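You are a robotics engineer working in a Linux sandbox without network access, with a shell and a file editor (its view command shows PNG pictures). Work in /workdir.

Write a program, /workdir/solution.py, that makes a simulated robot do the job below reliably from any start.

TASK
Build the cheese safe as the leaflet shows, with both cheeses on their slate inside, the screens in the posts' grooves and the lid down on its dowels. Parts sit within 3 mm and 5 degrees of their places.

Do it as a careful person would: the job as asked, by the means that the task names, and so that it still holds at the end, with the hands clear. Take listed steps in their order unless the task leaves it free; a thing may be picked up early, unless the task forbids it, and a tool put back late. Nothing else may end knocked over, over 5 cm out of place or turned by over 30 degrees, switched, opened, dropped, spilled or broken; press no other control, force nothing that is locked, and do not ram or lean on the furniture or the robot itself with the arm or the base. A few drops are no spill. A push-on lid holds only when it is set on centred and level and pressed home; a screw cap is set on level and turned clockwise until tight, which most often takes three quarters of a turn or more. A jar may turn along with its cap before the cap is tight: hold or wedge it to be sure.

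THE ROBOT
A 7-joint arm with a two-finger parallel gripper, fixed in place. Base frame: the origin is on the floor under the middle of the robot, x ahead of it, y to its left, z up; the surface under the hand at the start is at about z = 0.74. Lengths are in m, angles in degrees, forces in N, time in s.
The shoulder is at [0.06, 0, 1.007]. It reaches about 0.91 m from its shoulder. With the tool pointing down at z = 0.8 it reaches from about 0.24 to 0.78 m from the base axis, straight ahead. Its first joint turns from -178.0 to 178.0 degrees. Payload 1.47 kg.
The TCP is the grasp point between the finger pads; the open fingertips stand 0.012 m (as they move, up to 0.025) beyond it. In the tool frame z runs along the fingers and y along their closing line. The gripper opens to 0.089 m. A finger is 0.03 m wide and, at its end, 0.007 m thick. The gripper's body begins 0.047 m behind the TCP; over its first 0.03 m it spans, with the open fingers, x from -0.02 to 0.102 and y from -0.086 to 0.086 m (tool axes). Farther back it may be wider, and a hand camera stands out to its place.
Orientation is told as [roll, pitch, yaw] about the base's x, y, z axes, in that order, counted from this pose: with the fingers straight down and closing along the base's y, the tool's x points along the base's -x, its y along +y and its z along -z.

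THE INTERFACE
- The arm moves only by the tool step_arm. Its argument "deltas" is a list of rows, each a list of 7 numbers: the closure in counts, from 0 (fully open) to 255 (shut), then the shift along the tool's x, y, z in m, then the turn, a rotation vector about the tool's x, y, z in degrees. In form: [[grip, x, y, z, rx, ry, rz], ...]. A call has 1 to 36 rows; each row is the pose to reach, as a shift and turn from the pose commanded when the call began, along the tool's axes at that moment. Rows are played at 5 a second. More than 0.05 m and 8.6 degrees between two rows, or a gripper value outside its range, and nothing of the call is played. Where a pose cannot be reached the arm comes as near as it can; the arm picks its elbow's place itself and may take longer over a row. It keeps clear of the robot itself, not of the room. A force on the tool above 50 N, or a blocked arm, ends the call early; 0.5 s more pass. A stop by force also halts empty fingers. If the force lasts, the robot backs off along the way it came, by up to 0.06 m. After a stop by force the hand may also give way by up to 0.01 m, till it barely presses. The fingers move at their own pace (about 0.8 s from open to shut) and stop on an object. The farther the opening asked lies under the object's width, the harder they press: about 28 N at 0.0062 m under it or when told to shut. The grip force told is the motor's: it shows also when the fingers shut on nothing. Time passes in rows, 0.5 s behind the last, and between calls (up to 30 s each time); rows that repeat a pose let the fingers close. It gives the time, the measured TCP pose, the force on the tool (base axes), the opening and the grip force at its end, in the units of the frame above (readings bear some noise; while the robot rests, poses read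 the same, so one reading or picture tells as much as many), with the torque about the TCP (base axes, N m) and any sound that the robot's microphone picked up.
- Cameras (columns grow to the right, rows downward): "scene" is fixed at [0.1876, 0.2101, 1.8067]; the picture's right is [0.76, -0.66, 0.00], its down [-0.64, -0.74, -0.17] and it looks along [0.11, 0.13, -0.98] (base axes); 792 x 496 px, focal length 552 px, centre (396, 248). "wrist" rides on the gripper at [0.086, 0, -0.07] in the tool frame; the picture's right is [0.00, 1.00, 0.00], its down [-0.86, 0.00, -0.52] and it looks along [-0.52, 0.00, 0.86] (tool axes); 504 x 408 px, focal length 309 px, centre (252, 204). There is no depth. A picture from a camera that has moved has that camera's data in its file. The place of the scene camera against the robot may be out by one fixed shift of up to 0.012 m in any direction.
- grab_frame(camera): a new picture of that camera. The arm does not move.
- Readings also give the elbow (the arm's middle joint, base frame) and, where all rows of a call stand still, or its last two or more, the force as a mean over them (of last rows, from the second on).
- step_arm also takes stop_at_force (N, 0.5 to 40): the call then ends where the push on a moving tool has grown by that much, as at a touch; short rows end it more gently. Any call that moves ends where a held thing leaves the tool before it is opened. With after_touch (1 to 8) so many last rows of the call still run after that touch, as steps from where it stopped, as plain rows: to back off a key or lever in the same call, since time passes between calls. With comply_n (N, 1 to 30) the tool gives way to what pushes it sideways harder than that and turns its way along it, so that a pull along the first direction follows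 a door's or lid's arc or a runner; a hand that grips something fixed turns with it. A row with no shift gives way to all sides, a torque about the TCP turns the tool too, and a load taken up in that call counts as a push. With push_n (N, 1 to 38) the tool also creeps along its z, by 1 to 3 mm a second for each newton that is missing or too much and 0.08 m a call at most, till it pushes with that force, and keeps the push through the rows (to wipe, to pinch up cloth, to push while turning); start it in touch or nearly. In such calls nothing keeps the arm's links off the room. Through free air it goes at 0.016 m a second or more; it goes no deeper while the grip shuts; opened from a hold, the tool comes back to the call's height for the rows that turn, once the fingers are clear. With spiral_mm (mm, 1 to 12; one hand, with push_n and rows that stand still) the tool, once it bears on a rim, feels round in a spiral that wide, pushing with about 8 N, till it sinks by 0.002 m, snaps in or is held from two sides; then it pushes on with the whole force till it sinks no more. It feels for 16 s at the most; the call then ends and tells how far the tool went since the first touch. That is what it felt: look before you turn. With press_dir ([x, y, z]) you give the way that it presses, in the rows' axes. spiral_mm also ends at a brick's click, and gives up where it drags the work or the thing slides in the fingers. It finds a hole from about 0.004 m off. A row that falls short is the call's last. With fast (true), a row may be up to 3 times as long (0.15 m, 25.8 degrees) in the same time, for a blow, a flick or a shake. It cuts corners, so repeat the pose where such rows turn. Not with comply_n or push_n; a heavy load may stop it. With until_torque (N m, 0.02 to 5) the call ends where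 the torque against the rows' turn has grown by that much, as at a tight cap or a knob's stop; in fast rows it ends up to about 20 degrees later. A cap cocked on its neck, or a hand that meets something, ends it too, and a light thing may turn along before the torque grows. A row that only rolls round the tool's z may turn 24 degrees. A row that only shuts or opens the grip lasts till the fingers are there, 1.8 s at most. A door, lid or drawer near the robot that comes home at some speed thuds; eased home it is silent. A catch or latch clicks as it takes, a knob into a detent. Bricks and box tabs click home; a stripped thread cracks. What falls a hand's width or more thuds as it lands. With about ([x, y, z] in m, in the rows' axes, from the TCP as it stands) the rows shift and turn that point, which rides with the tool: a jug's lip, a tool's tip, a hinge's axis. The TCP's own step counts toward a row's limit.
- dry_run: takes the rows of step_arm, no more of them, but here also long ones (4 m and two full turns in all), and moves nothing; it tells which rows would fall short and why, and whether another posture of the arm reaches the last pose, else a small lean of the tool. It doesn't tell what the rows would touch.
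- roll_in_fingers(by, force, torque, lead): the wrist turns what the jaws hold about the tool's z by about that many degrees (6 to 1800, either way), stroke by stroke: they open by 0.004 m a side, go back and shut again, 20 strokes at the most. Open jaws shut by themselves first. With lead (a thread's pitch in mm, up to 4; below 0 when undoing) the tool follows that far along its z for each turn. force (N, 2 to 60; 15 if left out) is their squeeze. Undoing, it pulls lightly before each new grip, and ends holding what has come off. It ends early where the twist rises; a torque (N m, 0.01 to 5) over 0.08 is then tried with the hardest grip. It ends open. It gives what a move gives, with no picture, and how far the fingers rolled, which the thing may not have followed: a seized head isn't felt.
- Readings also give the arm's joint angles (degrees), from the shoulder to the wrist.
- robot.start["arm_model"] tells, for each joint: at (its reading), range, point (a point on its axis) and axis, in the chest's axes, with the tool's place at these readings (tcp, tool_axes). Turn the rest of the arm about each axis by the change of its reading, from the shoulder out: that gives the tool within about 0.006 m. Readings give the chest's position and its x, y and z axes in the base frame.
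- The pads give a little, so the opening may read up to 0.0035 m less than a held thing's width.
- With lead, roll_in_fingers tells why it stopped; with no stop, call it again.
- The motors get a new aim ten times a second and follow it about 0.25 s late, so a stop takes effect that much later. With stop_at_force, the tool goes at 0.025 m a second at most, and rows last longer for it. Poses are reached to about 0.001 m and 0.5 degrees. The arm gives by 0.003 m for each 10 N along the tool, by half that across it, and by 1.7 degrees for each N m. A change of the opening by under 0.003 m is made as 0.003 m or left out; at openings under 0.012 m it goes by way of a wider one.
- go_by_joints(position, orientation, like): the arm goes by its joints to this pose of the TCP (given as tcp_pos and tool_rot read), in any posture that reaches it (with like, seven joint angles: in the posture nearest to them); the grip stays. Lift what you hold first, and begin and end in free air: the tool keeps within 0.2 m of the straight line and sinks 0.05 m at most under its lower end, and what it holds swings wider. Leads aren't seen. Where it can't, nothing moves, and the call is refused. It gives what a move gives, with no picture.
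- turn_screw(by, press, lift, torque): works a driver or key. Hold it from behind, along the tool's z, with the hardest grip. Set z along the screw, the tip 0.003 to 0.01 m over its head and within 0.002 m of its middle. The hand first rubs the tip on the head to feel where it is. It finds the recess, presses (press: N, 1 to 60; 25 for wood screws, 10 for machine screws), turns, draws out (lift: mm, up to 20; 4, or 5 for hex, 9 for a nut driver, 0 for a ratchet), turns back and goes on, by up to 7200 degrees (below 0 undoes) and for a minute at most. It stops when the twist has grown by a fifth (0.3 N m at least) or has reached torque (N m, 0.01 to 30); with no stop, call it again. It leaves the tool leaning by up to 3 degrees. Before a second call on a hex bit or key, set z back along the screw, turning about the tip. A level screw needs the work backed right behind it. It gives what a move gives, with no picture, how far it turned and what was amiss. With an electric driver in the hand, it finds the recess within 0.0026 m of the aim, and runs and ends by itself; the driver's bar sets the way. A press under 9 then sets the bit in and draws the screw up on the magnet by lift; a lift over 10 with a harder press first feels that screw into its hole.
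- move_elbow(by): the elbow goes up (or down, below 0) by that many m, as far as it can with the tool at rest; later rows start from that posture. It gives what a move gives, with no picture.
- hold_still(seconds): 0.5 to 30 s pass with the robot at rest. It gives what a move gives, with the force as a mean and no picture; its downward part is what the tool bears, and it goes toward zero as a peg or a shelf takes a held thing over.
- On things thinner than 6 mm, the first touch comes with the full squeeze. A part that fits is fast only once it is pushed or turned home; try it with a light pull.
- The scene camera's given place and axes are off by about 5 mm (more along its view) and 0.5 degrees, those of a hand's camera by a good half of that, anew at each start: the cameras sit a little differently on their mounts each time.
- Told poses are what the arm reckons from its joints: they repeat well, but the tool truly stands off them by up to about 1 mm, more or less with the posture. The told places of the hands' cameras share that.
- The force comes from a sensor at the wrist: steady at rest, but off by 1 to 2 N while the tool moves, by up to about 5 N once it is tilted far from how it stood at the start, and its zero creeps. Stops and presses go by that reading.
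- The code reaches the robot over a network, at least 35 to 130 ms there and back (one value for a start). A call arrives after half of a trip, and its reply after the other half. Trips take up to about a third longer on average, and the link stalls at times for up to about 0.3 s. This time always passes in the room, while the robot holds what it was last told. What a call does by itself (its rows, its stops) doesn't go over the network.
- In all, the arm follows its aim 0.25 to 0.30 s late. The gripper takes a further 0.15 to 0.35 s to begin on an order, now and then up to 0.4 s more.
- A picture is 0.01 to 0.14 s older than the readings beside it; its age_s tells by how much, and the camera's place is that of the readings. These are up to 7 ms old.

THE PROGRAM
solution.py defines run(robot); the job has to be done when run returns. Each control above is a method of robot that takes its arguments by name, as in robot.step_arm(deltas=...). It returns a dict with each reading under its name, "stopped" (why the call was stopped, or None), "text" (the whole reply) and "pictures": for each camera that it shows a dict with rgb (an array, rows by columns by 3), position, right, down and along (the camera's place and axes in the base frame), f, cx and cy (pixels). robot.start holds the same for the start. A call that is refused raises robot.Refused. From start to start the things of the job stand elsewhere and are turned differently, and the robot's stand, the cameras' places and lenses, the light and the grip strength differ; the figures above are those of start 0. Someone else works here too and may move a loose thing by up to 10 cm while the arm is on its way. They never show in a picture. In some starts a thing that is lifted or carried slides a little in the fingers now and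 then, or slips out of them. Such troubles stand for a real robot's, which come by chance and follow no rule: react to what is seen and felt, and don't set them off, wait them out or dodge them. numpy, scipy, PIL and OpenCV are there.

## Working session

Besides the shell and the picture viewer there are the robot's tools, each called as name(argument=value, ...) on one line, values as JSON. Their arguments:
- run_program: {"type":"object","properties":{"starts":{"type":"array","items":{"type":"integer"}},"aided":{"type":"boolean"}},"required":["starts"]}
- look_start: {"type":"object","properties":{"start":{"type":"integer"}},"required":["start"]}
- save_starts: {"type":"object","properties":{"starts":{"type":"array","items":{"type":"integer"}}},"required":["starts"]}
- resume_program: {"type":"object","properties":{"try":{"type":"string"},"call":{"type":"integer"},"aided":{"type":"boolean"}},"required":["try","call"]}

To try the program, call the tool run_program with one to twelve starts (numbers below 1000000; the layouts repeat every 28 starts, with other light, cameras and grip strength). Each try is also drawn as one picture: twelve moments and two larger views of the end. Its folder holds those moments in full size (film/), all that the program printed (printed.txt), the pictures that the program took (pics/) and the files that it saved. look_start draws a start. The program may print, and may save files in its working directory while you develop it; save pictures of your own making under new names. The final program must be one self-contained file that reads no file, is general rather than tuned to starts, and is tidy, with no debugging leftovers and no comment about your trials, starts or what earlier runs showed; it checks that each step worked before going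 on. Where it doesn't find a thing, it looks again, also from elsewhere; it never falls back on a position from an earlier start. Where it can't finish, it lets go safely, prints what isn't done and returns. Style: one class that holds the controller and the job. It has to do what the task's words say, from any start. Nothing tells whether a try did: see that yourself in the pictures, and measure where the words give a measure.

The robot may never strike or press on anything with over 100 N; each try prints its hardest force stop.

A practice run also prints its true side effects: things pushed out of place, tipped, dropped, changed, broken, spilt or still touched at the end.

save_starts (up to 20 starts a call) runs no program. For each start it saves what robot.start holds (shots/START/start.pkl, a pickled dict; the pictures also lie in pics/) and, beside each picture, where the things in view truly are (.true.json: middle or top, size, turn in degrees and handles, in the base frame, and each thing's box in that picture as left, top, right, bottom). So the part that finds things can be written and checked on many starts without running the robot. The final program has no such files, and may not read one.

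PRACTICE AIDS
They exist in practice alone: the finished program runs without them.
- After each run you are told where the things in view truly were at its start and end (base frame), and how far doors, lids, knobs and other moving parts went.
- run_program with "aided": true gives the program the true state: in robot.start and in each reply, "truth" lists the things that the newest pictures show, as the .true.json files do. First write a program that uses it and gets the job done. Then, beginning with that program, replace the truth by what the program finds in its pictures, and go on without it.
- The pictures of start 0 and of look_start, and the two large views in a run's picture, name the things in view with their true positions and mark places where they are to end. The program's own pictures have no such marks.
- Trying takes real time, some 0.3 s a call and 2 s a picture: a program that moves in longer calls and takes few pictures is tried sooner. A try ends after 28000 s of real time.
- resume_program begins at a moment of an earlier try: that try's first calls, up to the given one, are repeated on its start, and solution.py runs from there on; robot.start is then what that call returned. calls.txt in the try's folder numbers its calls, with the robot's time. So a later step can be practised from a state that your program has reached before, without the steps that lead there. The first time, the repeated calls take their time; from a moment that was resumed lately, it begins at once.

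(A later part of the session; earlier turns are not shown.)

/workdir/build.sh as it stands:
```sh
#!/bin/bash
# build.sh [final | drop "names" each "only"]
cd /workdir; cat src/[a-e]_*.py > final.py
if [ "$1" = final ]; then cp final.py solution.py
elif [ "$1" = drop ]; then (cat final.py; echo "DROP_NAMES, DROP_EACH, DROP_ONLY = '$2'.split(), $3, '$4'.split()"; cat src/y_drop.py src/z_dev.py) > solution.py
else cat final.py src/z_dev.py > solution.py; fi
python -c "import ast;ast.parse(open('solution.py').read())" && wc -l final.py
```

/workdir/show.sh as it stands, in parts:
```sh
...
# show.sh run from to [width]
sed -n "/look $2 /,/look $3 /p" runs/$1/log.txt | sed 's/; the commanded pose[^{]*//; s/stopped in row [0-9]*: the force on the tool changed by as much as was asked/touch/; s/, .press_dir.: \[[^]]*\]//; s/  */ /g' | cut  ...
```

```bash
cd /workdir && sed -n 330,660p src/e_job.py; cat src/y_drop.py src/z_dev.py
```

```text
        cost += 4 * (np.maximum(0, 1 - room / 0.008) ** 2).sum() + BLOCKED * (room.min() < 0)
        return cost + 2000 * max(0.0, TABLE + 0.003 - points[:, 2].min())

    def best_seat(self, part, grasp):
        return min(((self.effort(self.base.pose @ seat @ grasp, part, part.entry / 2), k)
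                    for k, seat in enumerate(part.seats)))

    def stands_too_far(self, part):
        """Whether it is a screen whose top is out of reach for a hand that is in line with it."""
        nearest = min(stretch(part.pose @ grasp) for grasp, cost in part.grasps if cost < 2)
        return "screen" in part.name and part.pose[2, 2] > 0.8 and nearest > REACH + 0.008

    def choose_grasp(self, part):
        """The grasp that suits both taking the part and putting it in its place, and the skew to take it with."""
        fingers, hand = finger_points(part.opening), hand_points(part.opening)

        def room(tool):
            return self.room(np.vstack([apply(backed_off(tool, by), hand) for by in (0, 0.035, 0.07)]), part).min()

        def rated(grasp, skew, cost):
            tool = part.pose @ grasp @ skew
            cost += 8 * sum(norm(step_between(tool, T) / ([0.01] * 3 + [15] * 3)) < 1 for T in part.failed)
            cost += self.effort(tool, part, 0.01) + norm(step_between(self.aim, tool)[3:]) / 400
            return SimpleNamespace(grasp=grasp, skew=skew, tool=tool, cost=cost)

        def best(options):
            return list(islice((o for o in sorted(options, key=lambda o: o.cost)[:300] if room(o.tool) > -0.001), 10))

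        too_far = self.stands_too_far(part)
        options = best(rated(grasp, np.eye(4), cost) for grasp, cost in part.grasps if cost == 0 or not too_far)
        if not options or (options[0].cost > AWKWARD and not too_far):
            options = best(options + [
                rated(grasp @ change, skew, cost + more) for change, skew, more in makeshifts() for grasp, cost in part.grasps
                if (part.pose @ grasp @ change @ skew)[2, 2] < -0.3
                and clearance(fingers, part.model, inv(grasp @ change @ skew)).min() > 0.002])
        if not options or (options[0].cost > 2 * BLOCKED and not too_far):
            raise LookupError(f"the hand can't get at the {part.name}")
        choice = min(options, key=lambda o: o.cost + min(AWKWARD, self.best_seat(part, o.grasp)[0]))
        return choice.grasp, choice.skew

    def approach(self, part):
        """Brings the open hand over the part and follows it until it is seen to stay; gives grasp and skew."""
        for _ in range(5):
            if part.lost:
                self.find(part)
            before, (grasp, skew) = part.pose, self.choose_grasp(part)
            self.set_opening(part.opening)
            if self.wound_up():
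                self.go_over(radius(part.pose), azimuth(part.pose))
            self.travel(backed_off(part.pose @ grasp @ skew, 0.07))
            part.lost = not self.sight(part, self.look())
            if not part.lost and distance(before, part.pose) < 0.008:
                return grasp, skew
        raise RuntimeError("it doesn't stay in view")

    def take(self, part):
        """Grips the part and draws it from where it stands."""
        grasp, skew = self.approach(part)
        before, tool = part.pose, part.pose @ grasp @ skew
        if self.stands_too_far(part):
            self.bring_nearer(part)
        else:
            self.move(backed_off(tool, 0.055))
            if not self.feel(tool, 5) and distance(self.tool, tool) > 0.004:
                part.failed.append(tool)
                raise RuntimeError("the fingers met something")
            if part.place is None and not (self.sight(part, self.look()) and distance(before, part.pose) < 0.003):
                raise RuntimeError("it has moved")
        self.close_on(part, part.pose @ grasp @ skew @ inv(grasp))
        if not self.feel(raised(self.aim, part.draw), 15) and self.holding():
            self.feel(raised(self.aim, part.draw), 25)
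        part.carrier = None
        if not self.holding():
            raise RuntimeError("it slipped out")

    def close_on(self, part, T):
        self.in_hand = inv(self.tool) @ T
        width = part.widths[-1 if abs(self.in_hand[1, 2]) > 0.7 else 0]
        self.grip(width - 0.0018 if part.soft else 0)
        self.held = part
        if not self.holding():
            raise RuntimeError("the fingers didn't get it")

    def bring_nearer(self, screen):
        """Pinches a screen that is out of upright reach, stands it on a nearer wall of the rack, and
        slides the fingers down over it."""
        upright = min((grasp for grasp, cost in screen.grasps if cost == 0), key=lambda g: abs(twist(screen.pose @ g)))
        top = screen.pose @ pose(z=SCREEN_HEIGHT) @ pose(*-upright[:3, 3]) @ upright
        pinches = [top @ pose(roll=side * lean) @ pose(z=-0.018) for lean in range(45) for side in (1, -1)]
        pinch = next((T for T in pinches if stretch(raised(T, 0.03)) < REACH), None)
        stands = [self.rack.pose @ pose(0, y, RACK_TOP, heading(inv(self.rack.pose) @ screen.pose)) for y in RACK_WALLS]
        stands = [T for T in stands if stretch(T @ upright) < REACH - 0.004]
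        if pinch is None or not stands:
            raise LookupError(f"the {screen.name} is out of reach")
        stand = min(stands, key=lambda T: distance(T, screen.pose))
        self.move(raised(pinch, 0.03))
        if not self.feel(pinch, 5) and distance(self.tool, pinch) > 0.003:
            raise RuntimeError("the fingers met something")
        self.close_on(screen, pinch @ pose(z=0.018) @ DOWN @ pose(z=-SCREEN_HEIGHT))
        self.move(raised(pinch, 0.03), 0.005)
        screen.carrier = None
        hold = stand @ upright @ pose(z=-0.029)
        if distance(stand, screen.pose) > 0.13:
            self.travel(raised(hold, 0.03))
        self.move(raised(hold, 0.012), 0.012)
        self.feel(raised(hold, -0.005), 3)
        if not self.holding():
            raise RuntimeError("it slipped out")
        self.held, screen.pose = None, stand
        self.grip(0.013)
        self.move(stand @ upright, 0.01)

    def open_spots(self):
        """The places within easy reach, between the things on the table, that have most room round them."""
        known = [t.pose for t in self.others(self.held)] + [part.home for part in self.parts]
        spots = np.unique([(*np.round((a + b)[:2, 3] / 0.06) * 0.03, TABLE) for a in known for b in known], axis=0)
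        room = np.min([clearance(spots, t.model, at_height(t.pose, TABLE)) for t in self.others(self.held)], 0)
        far_off = np.maximum(0, abs(norm(spots[:, :2] - SHOULDER[:2], axis=1) - 0.48) - 0.1)
        return [pose(*spot) for spot in spots[np.argsort(far_off - room)[:6]]]

    def set_aside(self, part):
        """Lays down a part that can't be built in as it is held, tipping it toward the way it is best taken."""
        up = (self.in_hand @ inv(part.rests[0].attitude))[:3, 2]
        angle = min(62, np.degrees(np.arccos(np.clip(-up[2], -1, 1))))
        axis = np.cross(-up if up[0] < -0.8 else up, (0, 0, -1))
        tip = motion(np.r_[0, 0, 0, angle * axis / (norm(axis) + 1e-9)])
        points = np.vstack([hand_points(part.opening), apply(self.in_hand, part.model.corners)])
        tip = pose(*-(tip @ self.in_hand)[:2, 3], -apply(tip, points)[:, 2].max()) @ tip
        tool = min((polar(radius(spot), azimuth(spot), TABLE, roll) @ tip
                    for spot in self.open_spots() for roll in range(-120, 121, 30)), key=lambda T: self.effort(T, part, 0.05))
        self.travel(raised(tool, SLIDE))
        self.feel(raised(tool, 0.001), 3)
        self.let_go(part)
        part.lost = True

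    def route(self, start, end):
        """Places, 1 cm apart, along a short bent line that keeps away from everything but the two boards."""
        standing = self.others(self.held, self.base, self.holder)
        tree = KDTree(np.vstack([apply(t.pose, t.model.points)[:, :2] for t in standing]))

        def corners(bends):
            return np.stack(np.broadcast_arrays(start, bends[..., :2], bends[..., 2:], end), -2)

        def score(bends):
            legs = np.diff(corners(bends), axis=1)
            places = corners(bends)[:, :3, None] + legs[:, :, None] * np.linspace(0, 1, 16)[:, None]
            crowding = np.maximum(0, 0.045 - tree.query(places, distance_upper_bound=0.05)[0]).mean(-1)
            return -(norm(legs, axis=2) * (1 + 2000 * crowding)).sum(1)

        straight = np.r_[(2 * start + end) / 3, (start + 2 * end) / 3]
        tries = straight + self.rng.normal(size=(400, 4)) * self.rng.uniform(0, 0.3, (400, 1)) * norm(end - start)
        bent = corners(evolve(score, tries, np.full(4, 0.05 * norm(end - start)), self.rng, 16))
        return np.vstack([along(a, b, 0.01) for a, b in zip(bent, bent[1:])] + [end])

    def carry_low(self, goal):
        """Takes a post to the goal just above the boards, so that it has nowhere to fall from.

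        Its foot is looked at before it moves off, once past its socket, and before the base's edge.
        """
        post = self.held
        for leg in range(8):
            if not self.sight_held():
                raise RuntimeError("it isn't seen in the fingers")
            places = self.route(post.pose[:2, 3], goal[:2, 3])
            end = goal @ inv(self.in_hand)
            turn = azimuth(end) - azimuth(self.aim) - twist(end) + twist(self.aim)
            poses = [pose(*xy, goal[2, 3], heading(goal) - turn * left)
                     for xy, left in zip(places, np.linspace(1, 0, len(places)))]
            by_base = [clearance(at_height(T, TABLE)[None, :3, 3], self.base.model, self.base.pose)[0] < 0.025 for T in poses]
            count = 4 if leg == 0 else by_base.index(True) if by_base.index(True) > 3 else len(poses)
            if self.play(self.within_reach([T @ inv(self.in_hand) for T in poses[:count]]), stop_at_force=3):
                if count >= len(poses):
                    return
        raise RuntimeError("its way is blocked")

    def put(self, part):
        """Carries the held part to its seat, lines it up by sight, seats it and lets go."""
        seat = part.seats[self.best_seat(part, inv(self.in_hand))[1]]

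        def tool_at(height):
            return raised(self.base.pose @ seat, height) @ inv(self.in_hand)

        if part.name == "post" and max(tilt(self.aim), tilt(part.pose)) < 4:
            self.carry_low(raised(self.base.pose @ seat, part.entry + 0.001))
        else:
            self.travel(tool_at(part.approach))
            if not self.sight_held():
                raise RuntimeError("it isn't seen in the fingers")
            self.move(tool_at(max(part.entry, part.approach - SLIDE / 2)), 0.015)
        for _ in range(3):
            if not self.feel(tool_at(part.entry), 5):
                self.move(raised(self.aim, 0.01))
            self.sight_held()
            if displacement(part.model, part.pose, self.reachable(tool_at(part.entry)) @ self.in_hand) < 0.001:
                break
        self.move(tool_at(part.entry), 0.01)
        self.feel(tool_at(-0.0015 * part.push - 0.003), part.push)
        if part.snug and self.tool[2, 3] - tool_at(0)[2, 3] > part.slack:
            self.work_in(part, tool_at)
        if not self.holding():
            raise RuntimeError("it slipped out")
        if abs(self.tool[2, 3] - tool_at(0)[2, 3]) > 2 * part.slack:
            self.move(tool_at(part.approach), 0.01)
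            raise RuntimeError("it doesn't go home")
        self.let_go(part)
        part.carrier, part.seat = self.base, seat

    def work_in(self, part, tool_at):
        """The part stopped short of its seat: feels round for the way in, and presses."""
        self.sight_held()
        if self.tool[2, 3] - tool_at(0)[2, 3] > part.slack:
            down = (-self.aim[2, :3]).tolist()
            self.play([self.aim] * 2, push_n=part.push + 6, spiral_mm=3, press_dir=down)
            self.aim = self.tool
            self.feel(tool_at(-0.0015 * part.push - 0.003), part.push)

    def let_go(self, part):
        self.held = None
        self.grip(part.opening)
        self.move(backed_off(self.aim, 0.07), 0.015)

    def sits(self, part, views):
        """Whether the part, let go of, is seen in its seat."""
        target = self.base.pose @ part.seat
        spread = (0.002, 0.002, 0.002, 0.7, 0.7, 1) if part.snug else (0.002, 0.002, 0, 0, 0, 2)
        part.pose, share = self.match(part, [target], views, spread)
        part.lost = share < 0.5
        off = step_between(target, part.pose)
        return not part.lost and norm(off[:3]) < (0.002 if len(views) == 1 else 0.0025) and norm(off[3:]) < 3.5

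    def misplaced(self, parts):
        """Looks the work over from three sides; gives those of the parts that don't sit right."""
        views = self.look_round(self.base.pose)
        self.refind_base(views)
        return [part for part in parts if not self.sits(part, views)]

    def attempt(self, part):
        """One go at taking a part and putting it in its place; tells whether it is then seen there."""
        unsure = self.holding() and not self.sight_held()
        if not self.holding():
            self.take(part)
        if unsure or self.best_seat(part, inv(self.in_hand))[0] > BLOCKED:
            self.set_aside(part)
            return False
        self.put(part)
        view = self.look()
        self.sight_base(part, view)
        return self.sits(part, [view]) or not self.misplaced([part])

    def regroup(self, part):
        """After a mishap: frees the hand if the part is gone, and sees whether the base has been shifted."""
        if not self.holding():
            self.let_go(part)
            part.lost = True
        if self.held is not self.lid:
            self.refind_base([self.overhead(radius(self.base.pose), azimuth(self.base.pose))])

    def install(self, part):
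        troubled = False
        for _ in range(10):
            try:
                if troubled:
                    self.regroup(part)
                troubled = False
                if self.attempt(part):
                    return
            except RuntimeError as mishap:
                print(f"{part.name}: {mishap}; trying again")
                troubled = True
        raise LookupError(f"the {part.name} won't go into its place")

    # ------------------------------------------------------------ the job

    def assign_seats(self):
        """Posts and screens each get a place of their own; the far ones are filled first."""
        def far_first(places):
            return sorted(places, key=lambda seats: -radius(self.base.pose @ seats[0]))
        self.posts.sort(key=lambda post: distance(post.pose, self.base.pose))
        corners = far_first([turned(*at, BOARD, 90) for at in SOCKETS])
        ends = far_first([either_way_up(turned(x, 0, BOARD, 180, 90)) for x in (-0.085, 0.085)])
        sides = far_first([either_way_up(turned(0, y, BOARD, 180)) for y in (-0.065, 0.065)])
        for part, seats in zip(self.posts + self.screens, corners + ends + sides):
            part.seats = seats
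        for part in self.parts:
            part.home = part.pose

    def review(self, parts):
        """Puts right, in the order of building, whichever of the parts isn't seen in its place."""
        for _ in range(4):
            wrong = self.misplaced(parts)
            if not wrong:
                return
            self.install(wrong[0])
        raise LookupError(f"the {wrong[0].name} doesn't stay in its place")

    def stand_down(self):
        """Sets down what is still held, and takes the hand up clear of the work."""
        if self.holding():
            self.feel(raised(self.aim, -0.2), 4)
            self.let_go(self.held)
        self.move(at_height(self.aim, max(self.aim[2, 3], 1.03)))

    def run(self):
        steps = [self.posts, [self.slate], self.cheeses, self.screens, [self.lid]]
        try:
            self.survey()
            self.assign_seats()
            while steps:
                for part in steps[0]:
                    self.install(part)
                self.review(steps[0] if part is self.lid else [p for p in self.parts if p.seat is not None])
                steps.pop(0)
        except (LookupError, RuntimeError, ValueError, self.robot.Refused) as trouble:
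            print(f"Stopped: {trouble}.")
        try:
            self.stand_down()
        except (RuntimeError, self.robot.Refused) as trouble:
            print(f"The hand may not be clear: {trouble}.")
        left = dict.fromkeys(part.name for step in steps for part in step)
        print("Not done: " + ", ".join(left) if left else "The cheese safe is built.")


def run(robot):
    CheeseSafeBuilder(robot).run()


# ======== development only: opens the fingers on the way, to practise the recovery
_D = SimpleNamespace(rng=None, left={}, names=DROP_NAMES, each=DROP_EACH, only=DROP_ONLY)
_play0, _install0, _mis0 = CheeseSafeBuilder.play, CheeseSafeBuilder.install, CheeseSafeBuilder.misplaced
def _dplay(self, poses, **k):
    p = self.held
    if _D.rng is None and self.base.pose is not None: _D.rng = np.random.default_rng(int(abs(self.base.pose[0, 3]) * 1e6))
    if p and any(n in p.name for n in _D.names) and _D.left.setdefault(id(p), _D.each) > 0 and norm((poses[-1] - self.aim)[:2, 3]) > 0.06 and tilt(self.in_hand) < 35 and (p.name != 'post' or _D.rng.random() < .7):
        _D.left[id(p)] -= 1
        cut = int(_D.rng.uniform(.25, .9) * len(poses)) + 1
        rows = [[self.closure if i < cut else max(0, round(255 * (1 - (p.widths[0] + .008) / FULL_OPENING))), T] for i, T in enumerate(poses[:cut + 4])]
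        for f in range(0, len(rows), 30):
            self.note(self.robot.step_arm(deltas=[[c, *map(float, step_between(self.aim, T))] for c, T in rows[f:f + 30]], **k)); self.aim = self.tool
        self.grip(p.widths[0] + .008); self.play([self.aim] * 4)
        raise RuntimeError('PRACTICE DROP')
    return _play0(self, poses, **k)
CheeseSafeBuilder.play = _dplay
if _D.only:
    CheeseSafeBuilder.install = lambda s, p: _install0(s, p) if any(n in p.name for n in _D.only) else None
    CheeseSafeBuilder.misplaced = lambda s, ps: _mis0(s, ps) if all(p.seat is not None for p in ps) else []



# ======== development only
import builtins, pickle, time, traceback
np.set_printoptions(precision=2, suppress=True, linewidth=200)
_LOG = open('log.txt', 'w')
def log(*a): builtins.print(*a, file=_LOG, flush=True)
def print(*a): log('PRINT', *a); builtins.print(*a)
K = CheeseSafeBuilder
NAMES = {'base': 'cheese safe base', 'post holder': 'post holder', 'screen rack': 'screen holder', 'post': 'grooved post', 'slate': 'cheese slate', 'lid': 'cheese safe lid'}
S = SimpleNamespace(n=0, truth=[], calls=0)
def _mm(d): return np.r_[d[:3] * 1000, d[3:]].round(1)
def _truth(item, T):
    c = [t for t in S.truth if t['name'] == NAMES.get(item.name, item.name)]
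    if not c: return ''
    mid = apply(T, ((item.model.corners.min(0) + item.model.corners.max(0)) / 2)[None])[0]
    t = min(c, key=lambda t: norm(mid - t['centre']))
    return f"| vs truth {((mid - t['centre']) * 1000).round(1)} yaw {wrap(heading(T) - t['yaw'], 90):.1f} tilt {t['tilt']}"
def _wrap(name, after=None, before=None):
    f = getattr(K, name)
    def g(self, *a, **k):
        if before: before(self, *a, **k)
        r = f(self, *a, **k)
        if after: after(self, r, *a, **k)
        return r
    setattr(K, name, g)
def _look(self):
    o = self.robot.grab_frame(camera='wrist'); S.truth = o.get('truth', []); S.n += 1; S.calls += 1
    pic = o['pictures']['wrist']
    pickle.dump(dict(pictures={'wrist': {k: v for k, v in pic.items() if k != 'rgb'}}, truth=S.truth, corr=self.correction, held=self.held.name if self.held else None,
                     reading={k: v for k, v in self.reading.items() if k != 'pictures'}, things=[(t.name, t.pose) for t in self.things]), open(f'L{S.n:03d}.pkl', 'wb'))
    cv2.imwrite(f'L{S.n:03d}.png', pic['rgb'][..., ::-1])
    log(f'  look {S.n} call {S.calls} t={self.reading["t"]} z={self.tool[2,3]:.3f} r={radius(self.tool):.3f} tw={twist(self.tool):.0f} tilt={tilt(self.tool):.0f} J3={self.reading["joint angles"][2]:.0f} open={self.reading["opening"]} gf={self.reading["gripper_force"]}')
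    return make_view(pic, self.tool, self.reading['opening'], self.correction)
K.look = _look
def _note(self, r, reply):
    if reply is not self.robot.start: S.calls += 1
    if reply.get('sound'): log('  SOUND', reply['sound'], 't', reply['t'])
_wrap('note', _note)
def _play(self, r, poses, **k):
    if not r or k.get('push_n'):
        log('  stop', self.reading['stopped'], k, 'short', _mm(step_between(self.tool, poses[-1])), 'F', self.reading['force'], 'open', self.reading['opening'], 't', self.reading['t'], 'call', S.calls)
        if k.get('push_n') or not self.reading['stopped']: log('     ', self.reading['text'][:300].replace('\n', ' '))
_wrap('play', _play)
_wrap('match', lambda s, r, item, starts, *a, **k: log(f'    match {item.name} q={r[1]:.2f} moved', _mm(step_between(starts[0], r[0])), _truth(item, r[0])))
_wrap('confirm', lambda s, r, item, views, *a: r or log('    NOT confirmed', item.name, colour_score(item.model, item.pose[None], views)))
_wrap('discover', lambda s, r, item, *a: log('    discover', item.name, r, None if item.pose is None else (item.pose[:3, 3].round(3).tolist(), round(heading(item.pose)), round(tilt(item.pose)), _truth(item, item.pose))))
_wrap('sight_held', lambda s, r: s.held and log('    HELD', s.held.name, r, _mm(step_between(DOWN, s.in_hand))[:3], 'tilt', round(tilt(s.in_hand), 1), 'foot z', round(s.held.pose[2, 3] - TABLE, 4), 'T', s.reading['wrist_torque']))
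_wrap('calibrate', lambda s, r, e: log('  correction', _mm(step_between(np.eye(4), s.correction)), 'base yaw', round(heading(s.base.pose), 1), 'label', [round(float(label_score(s.base.pose @ pose(yaw=y), e + r)), 2) for y in (0, 180)]))
_wrap('install', None, lambda s, p: log('==', p.name, 't', s.reading['t'], 'call', S.calls))
_wrap('choose_grasp', lambda s, g, p: log(f'  grasp at {(g[0][:3,3]*1000).round()} tilt {tilt(g[0]):.0f} skew {tilt(g[1]):.0f} lean {tilt(p.pose@g[0]@g[1]):.0f} effort {s.effort(p.pose @ g[0] @ g[1], p, .01):.2f} seat {s.best_seat(p, g[0])[0]:.2f} stretch {stretch(p.pose @ g[0] @ g[1]):.3f}'))
_wrap('grip', lambda s, r, w: log(f'  grip {w:.4f} ->', s.reading['opening'], s.reading['gripper_force'], 'F', s.reading['force']))
_wrap('let_go', None, lambda s, p: log('  let go; in base', _mm(step_between(s.base.pose, p.pose))[:3]))
_wrap('sits', lambda s, r, p, views: log('  CHECK', len(views), p.name, r, _mm(step_between(s.base.pose @ p.seat, p.pose))))
for _n in ('bring_nearer', 'work_in', 'set_aside', 'find'): _wrap(_n, None, lambda s, p, *a, _n=_n: log('  >>', _n, p.name))
_wrap('keep_elbow_up', lambda s, r: S.j != s.reading['joint angles'] and log('  elbow', np.round(S.j[:5]), '->', np.round(s.reading['joint angles'][:5])), lambda s: setattr(S, 'j', s.reading['joint angles']))
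_wrap('unwind', lambda s, r, T: log('  unwind', np.round(S.j[:5]), '->', np.round(s.reading['joint angles'][:5])), lambda s, T: setattr(S, 'j', s.reading['joint angles']))
def _keep(s, p): pickle.dump(({k: v for k, v in vars(s).items() if k not in ('robot', 'reading')}, [q is p for q in s.parts].index(True)), open(f'state{S.calls}.pkl', 'wb')); log('  STATE', S.calls)
_wrap('regroup', None, _keep)
def run(robot):
    try: CheeseSafeBuilder(robot).run()
    except Exception: log(traceback.format_exc()); raise
def _restore(robot, path):
    b = CheeseSafeBuilder(robot); old, k = pickle.load(open(path, 'rb'))
    new = {id(o): n for o, n in zip(old['things'], b.things)}
    for o, n in zip(old['things'], b.things):
        for a in ('pose', 'home', 'seats', 'seat', 'lost'):
            if hasattr(o, a): setattr(n, a, getattr(o, a))
        n.carrier = new.get(id(o.carrier))
    b.posts = [new[id(p)] for p in old['posts']]
    for a in ('correction', 'calibrated', 'closure', 'in_hand'): setattr(b, a, old[a])
    b.held = new.get(id(old['held'])); S.calls = int(path.split('state')[1][:-4])
    return b, b.parts[k]
```

```bash
cd /workdir && ./build.sh && sed -n '/look 64 /,/look 106 /p' runs/035_start19/log.txt | grep -v "match " | sed 's/; the commanded pose[^{]*//; s/stopped in row [0-9]*: the force on the tool changed by as much as was asked/touch/; s/, .press_dir.: \[[^]]*\]//; s/  */ /g' | cut -c1-150
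```

```text
1402 final.py
 look 64 call 211 t=450.7 z=0.980 r=0.551 tw=92 tilt=0 J3=-17 open=0.0889 gf=0.0
 discover short screen True ([0.237, 0.529, 0.767], -48, 23, '| vs truth [-0.1 0.1 -0. ] yaw 0.2 tilt 22')
 grasp at [ 30. 0. 115.] tilt 0 skew 0 lean 23 effort 4.46 seat 0.23 stretch 0.611
 look 65 call 213 t=460.3 z=0.938 r=0.607 tw=113 tilt=21 J3=-16 open=0.022 gf=0.0
 grip 0.0000 -> 0.016 27.9 F [1.4, 1.6, 2.4]
 look 66 call 219 t=475.2 z=1.028 r=0.419 tw=83 tilt=1 J3=-26 open=0.0122 gf=27.9
 HELD short screen True [ 31.6 4.2 -115. ] tilt 0.9 foot z 0.1737 T [0.17, 0.22, -0.02]
 look 67 call 222 t=477.8 z=1.008 r=0.423 tw=84 tilt=1 J3=-26 open=0.0122 gf=27.4
 HELD short screen True [ 31. 5.7 -115. ] tilt 1.4 foot z 0.1533 T [0.18, 0.13, 0.01]
 look 68 call 224 t=479.1 z=1.008 r=0.423 tw=84 tilt=1 J3=-25 open=0.0122 gf=28.1
 HELD short screen True [ 31. 6.2 -114.9] tilt 1.7 foot z 0.1526 T [0.09, 0.17, 0.04]
PRINT short screen: it doesn't go home; trying again
 STATE 227
 look 69 call 230 t=496.6 z=1.110 r=0.464 tw=0 tilt=28 J3=-29 open=0.0122 gf=27.6
 look 70 call 231 t=496.6 z=1.110 r=0.464 tw=0 tilt=28 J3=-29 open=0.0122 gf=27.6
 HELD short screen True [ 68.4 7.2 -94.3] tilt 22.8 foot z 0.2543 T [0.06, -0.02, 0.01]
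 elbow [ 87. -28. -29. 126. -21.] -> [ 78. -26. -22. 127. -15.]
 look 71 call 234 t=502.7 z=1.026 r=0.416 tw=-87 tilt=23 J3=-65 open=0.0122 gf=27.8
 HELD short screen True [ 67.9 7.4 -94.6] tilt 22.7 foot z 0.1727 T [0.09, 0.05, -0.02]
 look 72 call 237 t=505.0 z=1.006 r=0.416 tw=-87 tilt=23 J3=-67 open=0.0122 gf=27.7
 HELD short screen True [ 67.9 7.1 -94.5] tilt 22.7 foot z 0.1524 T [0.04, 0.02, -0.01]
 look 73 call 239 t=506.2 z=1.006 r=0.416 tw=-88 tilt=23 J3=-67 open=0.0122 gf=28.3
 HELD short screen True [ 68. 7.9 -94.5] tilt 22.7 foot z 0.1521 T [0.05, 0.06, -0.01]
 look 74 call 241 t=508.0 z=1.006 r=0.416 tw=-87 tilt=23 J3=-67 open=0.0122 gf=27.1
 HELD short screen True [ 67.9 7.2 -94.6] tilt 22.7 foot z 0.1519 T [0.09, 0.1, -0.01]
 stop touch{'stop_at_force': 10} short [-35. 3.7 85.2 -0.2 0.2 0. ] F [0.3, 0.3, 0.0] open 0.0122 t 512.9 call 243
 >> work_in short screen
 look 75 call 244 t=512.9 z=0.948 r=0.417 tw=-87 tilt=22 J3=-74 open=0.0122 gf=28.0
 HELD short screen True [ 61.4 7.7 -98.8] tilt 19.0 foot z 0.0928 T [-0.05, 0.09, 0.01]
 stop None {'push_n': 16, 'spiral_mm': 3} short [ 23.1 -4.5 -77.1 -0.1 7.3 -1.1] F [0.1, 0.3, -0.9] open 0.0122 t 522.9 call 245
 t: 522.9 tcp_pos: [0.3047, 0.3371, 0.8672] tool_rot: [-3.2, 15.0, -40.1] force: [0.1, 0.3, -0.9] mean force: [-1.17, 1.04, 4.26] wrist_torque: [-0.02
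 stop touch{'stop_at_force': 10} short [-0.8 -0.9 8. -0.1 2.2 -0.4] F [0.8, -1.0, 0.4] open 0.0122 t 524.0 call 246
 let go; in base [-84.5 -6. 11. ]
 grip 0.0220 -> 0.022 0.1 F [0.3, -0.2, -0.4]
 look 76 call 249 t=527.0 z=0.933 r=0.420 tw=-87 tilt=17 J3=-72 open=0.022 gf=0.1
 CHECK 1 short screen False [ 1.3 -3.4 -1.1 0.7 0.2 0.6]
 unwind [122. -16. -72. 128. 2.] -> [ 22. -27. 24. 127. 16.]
 look 77 call 252 t=531.5 z=1.111 r=0.463 tw=-0 tilt=28 J3=24 open=0.0885 gf=0.0
 elbow [ 22. -27. 24. 127. 16.] -> [ 43. -24. 7. 127. 5.]
 look 78 call 255 t=536.9 z=0.980 r=0.495 tw=-92 tilt=0 J3=3 open=0.0885 gf=0.0
 look 79 call 258 t=544.3 z=0.980 r=0.495 tw=92 tilt=0 J3=-6 open=0.0885 gf=0.0
 CHECK 3 short screen False [-0.3 -3.6 0.4 0.4 0.3 -1.1]
 >> find short screen
 look 80 call 260 t=548.6 z=1.109 r=0.382 tw=0 tilt=28 J3=-15 open=0.0885 gf=0.1
 look 81 call 262 t=552.8 z=0.980 r=0.415 tw=-91 tilt=0 J3=-46 open=0.0885 gf=0.0
 elbow [111. -16. -46. 126. -13.] -> [ 86. -12. -24. 126. -5.]
 look 82 call 266 t=561.4 z=0.980 r=0.415 tw=90 tilt=0 J3=-15 open=0.0885 gf=0.0
 discover short screen True ([0.376, 0.308, 0.763], -56, 89, '| vs truth [0.1 0.4 0.5] yaw -33.0 tilt 90')
 grasp at [72. 0. 28.] tilt 90 skew 40 lean 50 effort 1.98 seat 109.67 stretch 0.545
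 look 83 call 269 t=580.3 z=0.824 r=0.524 tw=-34 tilt=50 J3=-23 open=0.0224 gf=0.1
 grip 0.0000 -> 0.0129 27.8 F [0.1, -0.4, 1.9]
 >> set_aside short screen
 elbow [ 40. 48. -23. 85. 46.] -> [ 34. 46. -15. 86. 41.]
 stop touch{'stop_at_force': 3} short [-8.4 0.5 3.6 0.1 -0.2 0. ] F [-0.3, 0.7, -0.4] open 0.0061 t 598.6 call 277
 let go; in base [-57.9 276.7 36.7]
 grip 0.0220 -> 0.022 0.1 F [-0.1, -0.1, -0.6]
 >> find short screen
 elbow [108. 10. -26. 165. -2.] -> [108. 11. -26. 165. -2.]
 look 84 call 282 t=605.7 z=1.110 r=0.475 tw=0 tilt=28 J3=27 open=0.0889 gf=0.1
 elbow [ 51. -25. 27. 125. 17.] -> [ 70. -22. 11. 126. 6.]
 look 85 call 285 t=611.0 z=0.979 r=0.507 tw=-92 tilt=0 J3=11 open=0.0889 gf=0.0
 look 86 call 288 t=618.5 z=0.980 r=0.507 tw=92 tilt=0 J3=-7 open=0.0889 gf=0.1
 discover short screen True ([0.048, 0.543, 0.76], 169, 86, '| vs truth [-0.8 0.9 1.8] yaw 30.0 tilt 93')
 grasp at [-72. 0. 85.] tilt 90 skew 32 lean 50 effort 1.61 seat 109.75 stretch 0.415
 look 87 call 291 t=640.3 z=0.819 r=0.526 tw=-38 tilt=50 J3=50 open=0.0217 gf=0.1
 grip 0.0000 -> 0.0084 27.6 F [0.1, -0.8, 1.3]
PRINT short screen: it slipped out; trying again
 STATE 295
 let go; in base [-92.1 353.6 20.8]
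 grip 0.0220 -> 0.0217 0.2 F [0.0, -0.3, -0.5]
 unwind [ 77. 29. 52. 122. -85.] -> [ 22. -27. 24. 127. 17.]
 look 88 call 300 t=655.7 z=1.111 r=0.463 tw=0 tilt=28 J3=24 open=0.0217 gf=0.1
 >> find short screen
 elbow [ 22. -27. 24. 127. 17.] -> [ 42. -24. 7. 127. 5.]
 look 89 call 303 t=661.0 z=1.110 r=0.490 tw=-0 tilt=28 J3=26 open=0.0889 gf=0.0
 elbow [ 62. -21. 26. 122. 14.] -> [ 62. -21. 26. 122. 14.]
 look 90 call 306 t=666.0 z=0.980 r=0.522 tw=-93 tilt=0 J3=29 open=0.0889 gf=0.0
 look 91 call 310 t=674.2 z=0.980 r=0.523 tw=93 tilt=0 J3=7 open=0.0889 gf=0.0
 discover short screen True ([-0.041, 0.615, 0.751], 165, 86, '| vs truth [-0.9 0.6 2. ] yaw 23.7 tilt 93')
 grasp at [72. 0. 28.] tilt 90 skew 24 lean 58 effort 3.49 seat 109.72 stretch 0.404
 look 92 call 313 t=698.8 z=0.810 r=0.518 tw=-41 tilt=58 J3=55 open=0.022 gf=0.1
 grip 0.0000 -> 0.008 26.9 F [0.2, -0.4, 0.4]
 >> set_aside short screen
 elbow [ 74. 42. 51. 121. -107.] -> [ 91. 34. 31. 121. -99.]
 stop touch{'stop_at_force': 3} short [-22.3 0.4 12. -0. -0. 0.3] F [-0.5, -0.3, 0.2] open 0.0061 t 719.2 call 321
 let go; in base [-58.7 276.2 152.9]
 grip 0.0220 -> 0.022 0.0 F [-0.7, -0.4, -0.4]
 >> find short screen
 unwind [ -34. 70. 109. 161. -130.] -> [ 56. -24. 23. 125. 15.]
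 look 93 call 326 t=728.8 z=1.110 r=0.473 tw=0 tilt=28 J3=23 open=0.0889 gf=0.1
 elbow [ 56. -24. 23. 125. 15.] -> [ 56. -24. 23. 125. 15.]
 look 94 call 329 t=734.1 z=0.980 r=0.506 tw=-92 tilt=0 J3=24 open=0.0889 gf=0.2
 look 95 call 333 t=742.3 z=0.980 r=0.506 tw=92 tilt=0 J3=11 open=0.0889 gf=0.0
 discover short screen True ([-0.01, 0.469, 0.766], -21, 89, '| vs truth [-1.1 -0.1 0.8] yaw -11.8 tilt 91')
 grasp at [-66. 0. 57.] tilt 90 skew 40 lean 43 effort 1.14 seat 161.42 stretch 0.630
 look 96 call 335 t=758.1 z=0.838 r=0.566 tw=99 tilt=34 J3=10 open=0.0217 gf=0.1
 grip 0.0000 -> 0.0144 28.0 F [0.0, -1.2, 2.0]
 >> set_aside short screen
 stop touch{'stop_at_force': 3} short [-7.4 0.9 3. -0.4 -0.6 0. ] F [-0.9, 0.8, -1.1] open 0.0061 t 778.2 call 342
 let go; in base [-57.5 277.6 36. ]
 grip 0.0220 -> 0.022 0.1 F [-0.1, -0.3, -0.4]
 >> find short screen
 look 97 call 346 t=784.4 z=1.111 r=0.475 tw=0 tilt=28 J3=-11 open=0.0889 gf=0.0
 look 98 call 348 t=788.5 z=0.980 r=0.508 tw=-92 tilt=0 J3=-16 open=0.0889 gf=0.1
 look 99 call 351 t=795.9 z=0.980 r=0.508 tw=92 tilt=0 J3=-42 open=0.0889 gf=0.0
 discover short screen True ([-0.057, 0.607, 0.751], 179, 84, '| vs truth [0.2 0.1 0.5] yaw 38.7 tilt 84')
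 grasp at [72. 0. 57.] tilt 90 skew 24 lean 59 effort 3.05 seat 160.60 stretch 0.386
 unwind [115. 9. -42. 106. 7.] -> [119. -2. -18. 106. -1.]
 stop None {} short [ 0. -82. 126. -29.5 -3.6 -2.2] F [0.1, -0.5, -0.8] open 0.0217 t 816.9 call 354
 t: 816.9 tcp_pos: [-0.0836, 0.4773, 0.9608] tool_rot: [29.3, -1.4, -38.0] force: [0.1, -0.5, -0.8] wrist_torque: [0.12, 0.0, 0.04] opening: 0.0217 gr
PRINT short screen: the arm was stopped (out of reach); trying again
 STATE 354
 let go; in base [-87.2 474.9 11.1]
 grip 0.0220 -> 0.0217 0.1 F [0.0, -0.5, -0.7]
 unwind [165. -10. -40. 121. -39.] -> [ 22. -27. 24. 127. 16.]
 look 100 call 359 t=824.1 z=1.110 r=0.462 tw=-0 tilt=28 J3=24 open=0.0217 gf=0.0
 >> find short screen
 elbow [ 22. -27. 24. 127. 16.] -> [ 42. -24. 8. 127. 5.]
 look 101 call 362 t=830.2 z=1.111 r=0.579 tw=0 tilt=28 J3=38 open=0.0889 gf=0.2
 look 102 call 365 t=835.3 z=0.980 r=0.611 tw=-94 tilt=0 J3=41 open=0.0889 gf=0.1
 elbow [ 79. 34. 41. 76. -22.] -> [ 86. 31. 30. 77. -15.]
 look 103 call 369 t=843.7 z=0.980 r=0.610 tw=93 tilt=0 J3=-3 open=0.0889 gf=0.0
 discover short screen True ([0.031, 0.536, 0.762], 179, 84, '| vs truth [0. 0.6 0.2] yaw 38.7 tilt 84')
 grasp at [-72. 0. 57.] tilt 90 skew 24 lean 59 effort 3.01 seat 160.60 stretch 0.388
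 look 104 call 372 t=867.8 z=0.811 r=0.491 tw=-43 tilt=59 J3=59 open=0.022 gf=0.1
 grip 0.0000 -> 0.0084 27.6 F [0.2, -0.7, 0.7]
 >> set_aside short screen
 elbow [ 72. 43. 54. 124. -105.] -> [ 97. 30. 26. 124. -94.]
 stop touch{'stop_at_force': 3} short [-12.2 0.7 5.9 -0.2 0.1 -0.1] F [-0.6, 0.1, 0.2] open 0.0061 t 887.5 call 380
 let go; in base [-58.4 276.9 40.8]
 grip 0.0220 -> 0.022 0.2 F [0.2, -0.4, -0.5]
PRINT Stopped: the short screen won't go into its place.
PRINT Not done: short screen, long screen, lid
```

run_program(starts=[53,54], aided=true)

```text
start 53: the program ran to its end; ended at 585 s after 314 calls; force stops 0; side effects: none; picture: runs/036_start53/film.png
truly, at the start (base frame, m): cheese safe base middle [0.411, 0.454, 0.75], turned -92.0 degrees; grooved post middle [0.046, 0.657, 0.818], turned -37.0 degrees; grooved post middle [0.093, 0.621, 0.818], turned -37.0 degrees; grooved post middle [0.139, 0.586, 0.818], turned -37.0 degrees; grooved post middle [0.185, 0.551, 0.818], turned -37.0 degrees; short screen middle [0.242, 0.64, 0.805], turned -33.0 degrees; short screen middle [0.264, 0.674, 0.805], turned -33.0 degrees; long screen middle [0.286, 0.707, 0.805], turned -33.0 degrees; long screen middle [0.307, 0.741, 0.805], turned -33.0 degrees; cheese slate middle [0.453, 0.157, 0.775], turned -59.0 degrees; round cheese middle [0.548, 0.335, 0.755], turned 50.0 degrees; square cheese middle [0.547, 0.057, 0.753], turned -91.0 degrees; cheese safe lid middle [0.666, 0.219, 0.762], turned 117.0 degrees; post holder middle [0.116, 0.604, 0.75], turned -37.0 degrees; screen holder middle [0.275, 0.69, 0.754], turned -33.0 degrees
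truly, at the end (base frame, m): cheese safe base middle [0.411, 0.454, 0.75], turned -92.0 degrees; grooved post middle [0.343, 0.37, 0.818], turned -2.0 degrees; grooved post middle [0.474, 0.367, 0.818], turned 179.0 degrees; grooved post middle [0.348, 0.541, 0.818], turned -91.0 degrees; grooved post middle [0.478, 0.537, 0.818], turned -92.0 degrees; short screen middle [0.412, 0.539, 0.817], turned -2.0 degrees; short screen middle [0.409, 0.368, 0.817], turned -1.0 degrees; long screen middle [0.286, 0.707, 0.805], turned -33.0 degrees; long screen middle [0.307, 0.741, 0.805], turned -33.0 degrees; cheese slate middle [0.411, 0.453, 0.795], turned 88.0 degrees; round cheese middle [0.412, 0.492, 0.781], turned 177.0 degrees; square cheese middle [0.409, 0.415, 0.779], turned -91.0 degrees; cheese safe lid middle [0.666, 0.219, 0.762], turned 117.0 degrees; screen holder middle [0.275, 0.69, 0.754], turned -33.0 degrees; post holder middle [0.115, 0.603, 0.75], turned -38.0 degrees; cheese safe leaflet middle [0.626, 0.667, 0.873], turned -46.0 degrees
long screen: the arm was stopped (out of reach); trying again
long screen: the arm was stopped (out of reach); trying again
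long screen: the arm was stopped (out of reach); trying again
long screen: the arm was stopped (out of reach); trying again
long screen: the arm was stopped (out of reach); trying again
long screen: the arm was stopped (out of reach); trying again
long screen: the arm was stopped (out of reach); trying again
long screen: the arm was stopped (out of reach); trying again
long screen: the arm was stopped (out of reach); trying again
long screen: the arm was stopped (out of reach); trying again
Stopped: the long screen won't go into its place.
The hand may not be clear: the arm was stopped (out of reach).
Not done: short screen, long screen, lid

start 54: the program ran to its end; ended at 600 s after 309 calls; force stops 0; side effects: none; picture: runs/036_start54/film.png
truly, at the start (base frame, m): cheese safe base middle [0.416, 0.488, 0.75], turned 130.0 degrees; grooved post middle [-0.014, 0.569, 0.818], turned -52.0 degrees; grooved post middle [0.022, 0.524, 0.818], turned -52.0 degrees; grooved post middle [0.057, 0.478, 0.818], turned -52.0 degrees; grooved post middle [0.093, 0.432, 0.818], turned -52.0 degrees; short screen middle [0.101, 0.624, 0.805], turned -39.0 degrees; short screen middle [0.126, 0.656, 0.805], turned -39.0 degrees; long screen middle [0.151, 0.687, 0.805], turned -39.0 degrees; long screen middle [0.176, 0.718, 0.805], turned -39.0 degrees; cheese slate middle [0.313, 0.293, 0.775], turned -172.0 degrees; round cheese middle [0.518, 0.112, 0.755], turned 118.0 degrees; square cheese middle [0.447, 0.067, 0.753], turned -144.0 degrees; cheese safe lid middle [0.636, 0.3, 0.762], turned -150.0 degrees; post holder middle [0.04, 0.501, 0.75], turned -52.0 degrees; screen holder middle [0.139, 0.671, 0.754], turned -39.0 degrees
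truly, at the end (base frame, m): cheese safe base middle [0.416, 0.487, 0.75], turned 130.0 degrees; grooved post middle [0.42, 0.38, 0.818], turned -51.0 degrees; grooved post middle [0.311, 0.511, 0.818], turned -139.0 degrees; grooved post middle [0.52, 0.464, 0.818], turned -140.0 degrees; grooved post middle [0.411, 0.594, 0.818], turned -140.0 degrees; short screen middle [0.471, 0.422, 0.817], turned -140.0 degrees; long screen middle [0.366, 0.446, 0.817], turned -50.0 degrees; cheese safe lid middle [0.416, 0.488, 0.897], turned -50.0 degrees; cheese safe leaflet middle [0.489, 0.718, 0.873], turned -40.0 degrees
The cheese safe is built.
```

```bash
cd /workdir && awk '/^== short screen/{c++} c>=2' runs/036_start53/log.txt | grep -v "match " | sed 's/; the commanded pose[^{]*//; s/stopped in row [0-9]*: the force on the tool changed by as much as was asked/touch/; s/  */ /g' | cut -c1-320 | head -40; grep -n "" runs/036_start53/calls.txt | sed -n '262,275p' | cut -c1-260
```

```text
== short screen t 396.1 call 210
 grasp at [ 0. 0. 102.] tilt 0 skew 0 lean 0 effort 0.35 seat 0.07 stretch 0.635
 look 66 call 212 t=400.1 z=0.920 r=0.705 tw=106 tilt=1 J3=-6 open=0.022 gf=0.1
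 grip 0.0000 -> 0.0056 26.3 F [0.4, 0.3, 0.2]
 look 67 call 218 t=411.8 z=1.015 r=0.507 tw=48 tilt=0 J3=-10 open=0.0056 gf=26.3
 HELD short screen True [ -2.7 0. -101.8] tilt 0.7 foot z 0.1729 T [-0.11, 0.02, 0.01]
 look 68 call 221 t=414.2 z=0.995 r=0.506 tw=48 tilt=1 J3=-10 open=0.0056 gf=27.1
 HELD short screen True [ -2.8 0.1 -101.6] tilt 1.0 foot z 0.153 T [-0.05, 0.04, 0.01]
 look 69 call 223 t=415.5 z=0.995 r=0.507 tw=48 tilt=1 J3=-10 open=0.0056 gf=27.0
 HELD short screen True [ -2.8 0. -101.5] tilt 0.9 foot z 0.1531 T [-0.07, 0.04, 0.0]
 stop touch{'stop_at_force': 10} short [-0.3 0.2 19. -0.1 -0.2 -0.2] F [0.3, -0.1, 1.0] open 0.0056 t 423.5 call 225
 let go; in base [84.7 0.9 21. ]
 grip 0.0220 -> 0.022 0.1 F [0.3, 0.7, -0.1]
 look 70 call 228 t=426.6 z=0.933 r=0.506 tw=48 tilt=1 J3=-12 open=0.022 gf=0.0
 CHECK 1 short screen True [-0.2 -0.2 -0.7 0. -0.3 0.1]
== long screen t 426.6 call 228
 grasp at [ 0. 0. 102.] tilt 0 skew 0 lean 0 effort 15.92 seat 0.05 stretch 0.673
 look 71 call 230 t=430.6 z=0.919 r=0.742 tw=106 tilt=10 J3=-5 open=0.022 gf=0.1
 >> bring_nearer long screen
 stop None {} short [ 2.6 0.6 5. 2. 0.4 92.6] F [0.1, 0.1, -0.4] open 0.022 t 434.8 call 231
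 t: 434.8 tcp_pos: [0.2863, 0.7061, 0.9145] tool_rot: [0.5, -10.4, 59.5] force: [0.1, 0.1, -0.4] wrist_torque: [-0.01, 0.02, 0.01] opening: 0.022 gripper_force: 0.0 joint angles: [94.6, 73.4, -79.8, 40.0, 72.9, 86.0, 175.5] elbow: [0.089, 0.287, 1.082] out of reach, approached as far as the arm can: 
PRINT long screen: the arm was stopped (out of reach); trying again
 STATE 231
 let go; in base [-250.1 -131.6 8. ]
 grip 0.0220 -> 0.022 0.0 F [-0.3, 0.5, 0.0]
 stop None {} short [-24. -1. -81.3 -1.5 -6.8 0.7] F [0.2, 0.4, -0.1] open 0.022 t 439.1 call 234
 t: 439.1 tcp_pos: [0.283, 0.7049, 0.9953] tool_rot: [1.3, -14.6, 59.8] force: [0.2, 0.4, -0.1] wrist_torque: [-0.05, 0.04, 0.01] opening: 0.022 gripper_force: 0.1 joint angles: [94.5, 74.7, -104.0, 38.6, 93.8, 96.1, 174.9] elbow: [0.0889, 0.282, 1.096] out of reach, approached as far as the arm can:
 unwind [ 94. 74. -98. 37. 88.] -> [ 22. -12. 28. 115. 8.]
 look 72 call 236 t=443.4 z=1.110 r=0.534 tw=-0 tilt=28 J3=28 open=0.022 gf=0.1
 >> find long screen
 elbow [ 22. -12. 28. 115. 8.] -> [ 22. -12. 28. 115. 8.]
 look 73 call 239 t=447.9 z=1.111 r=0.600 tw=0 tilt=28 J3=41 open=0.0888 gf=0.1
 elbow [ 32. 4. 41. 101. -4.] -> [ 32. 3. 41. 101. -4.]
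 look 74 call 242 t=453.0 z=0.980 r=0.622 tw=-94 tilt=0 J3=46 open=0.0888 gf=0.0
 elbow [ 49. 38. 46. 72. -27.] -> [ 64. 32. 22. 73. -12.]
 look 75 call 246 t=461.6 z=0.980 r=0.622 tw=93 tilt=0 J3=-12 open=0.0888 gf=0.0
 discover long screen True ([0.286, 0.707, 0.748], -33, 0, '| vs truth [ 0.1 -0.1 0.1] yaw -0.0 tilt 0')
 grasp at [ 0. 0. 102.] tilt 0 skew 0 lean 0 effort 16.45 seat 0.05 stretch 0.674
 look 76 call 248 t=465.5 z=0.920 r=0.742 tw=106 tilt=10 J3=-9 open=0.022 gf=0.0
 >> bring_nearer long screen
262:262 486.2 s move_elbow
263:263 490.2 s step_arm
264:264 490.2 s grab_frame
265:265 491.6 s move_elbow
266:266 496.2 s step_arm
267:267 498.8 s step_arm
268:268 498.9 s grab_frame
269:269 502.9 s step_arm
270:270 503.0 s grab_frame
271:271 507.0 s step_arm
272:272 508.6 s step_arm
273:273 509.8 s step_arm
274:274 510.6 s step_arm
275:275 511.4 s step_arm
```

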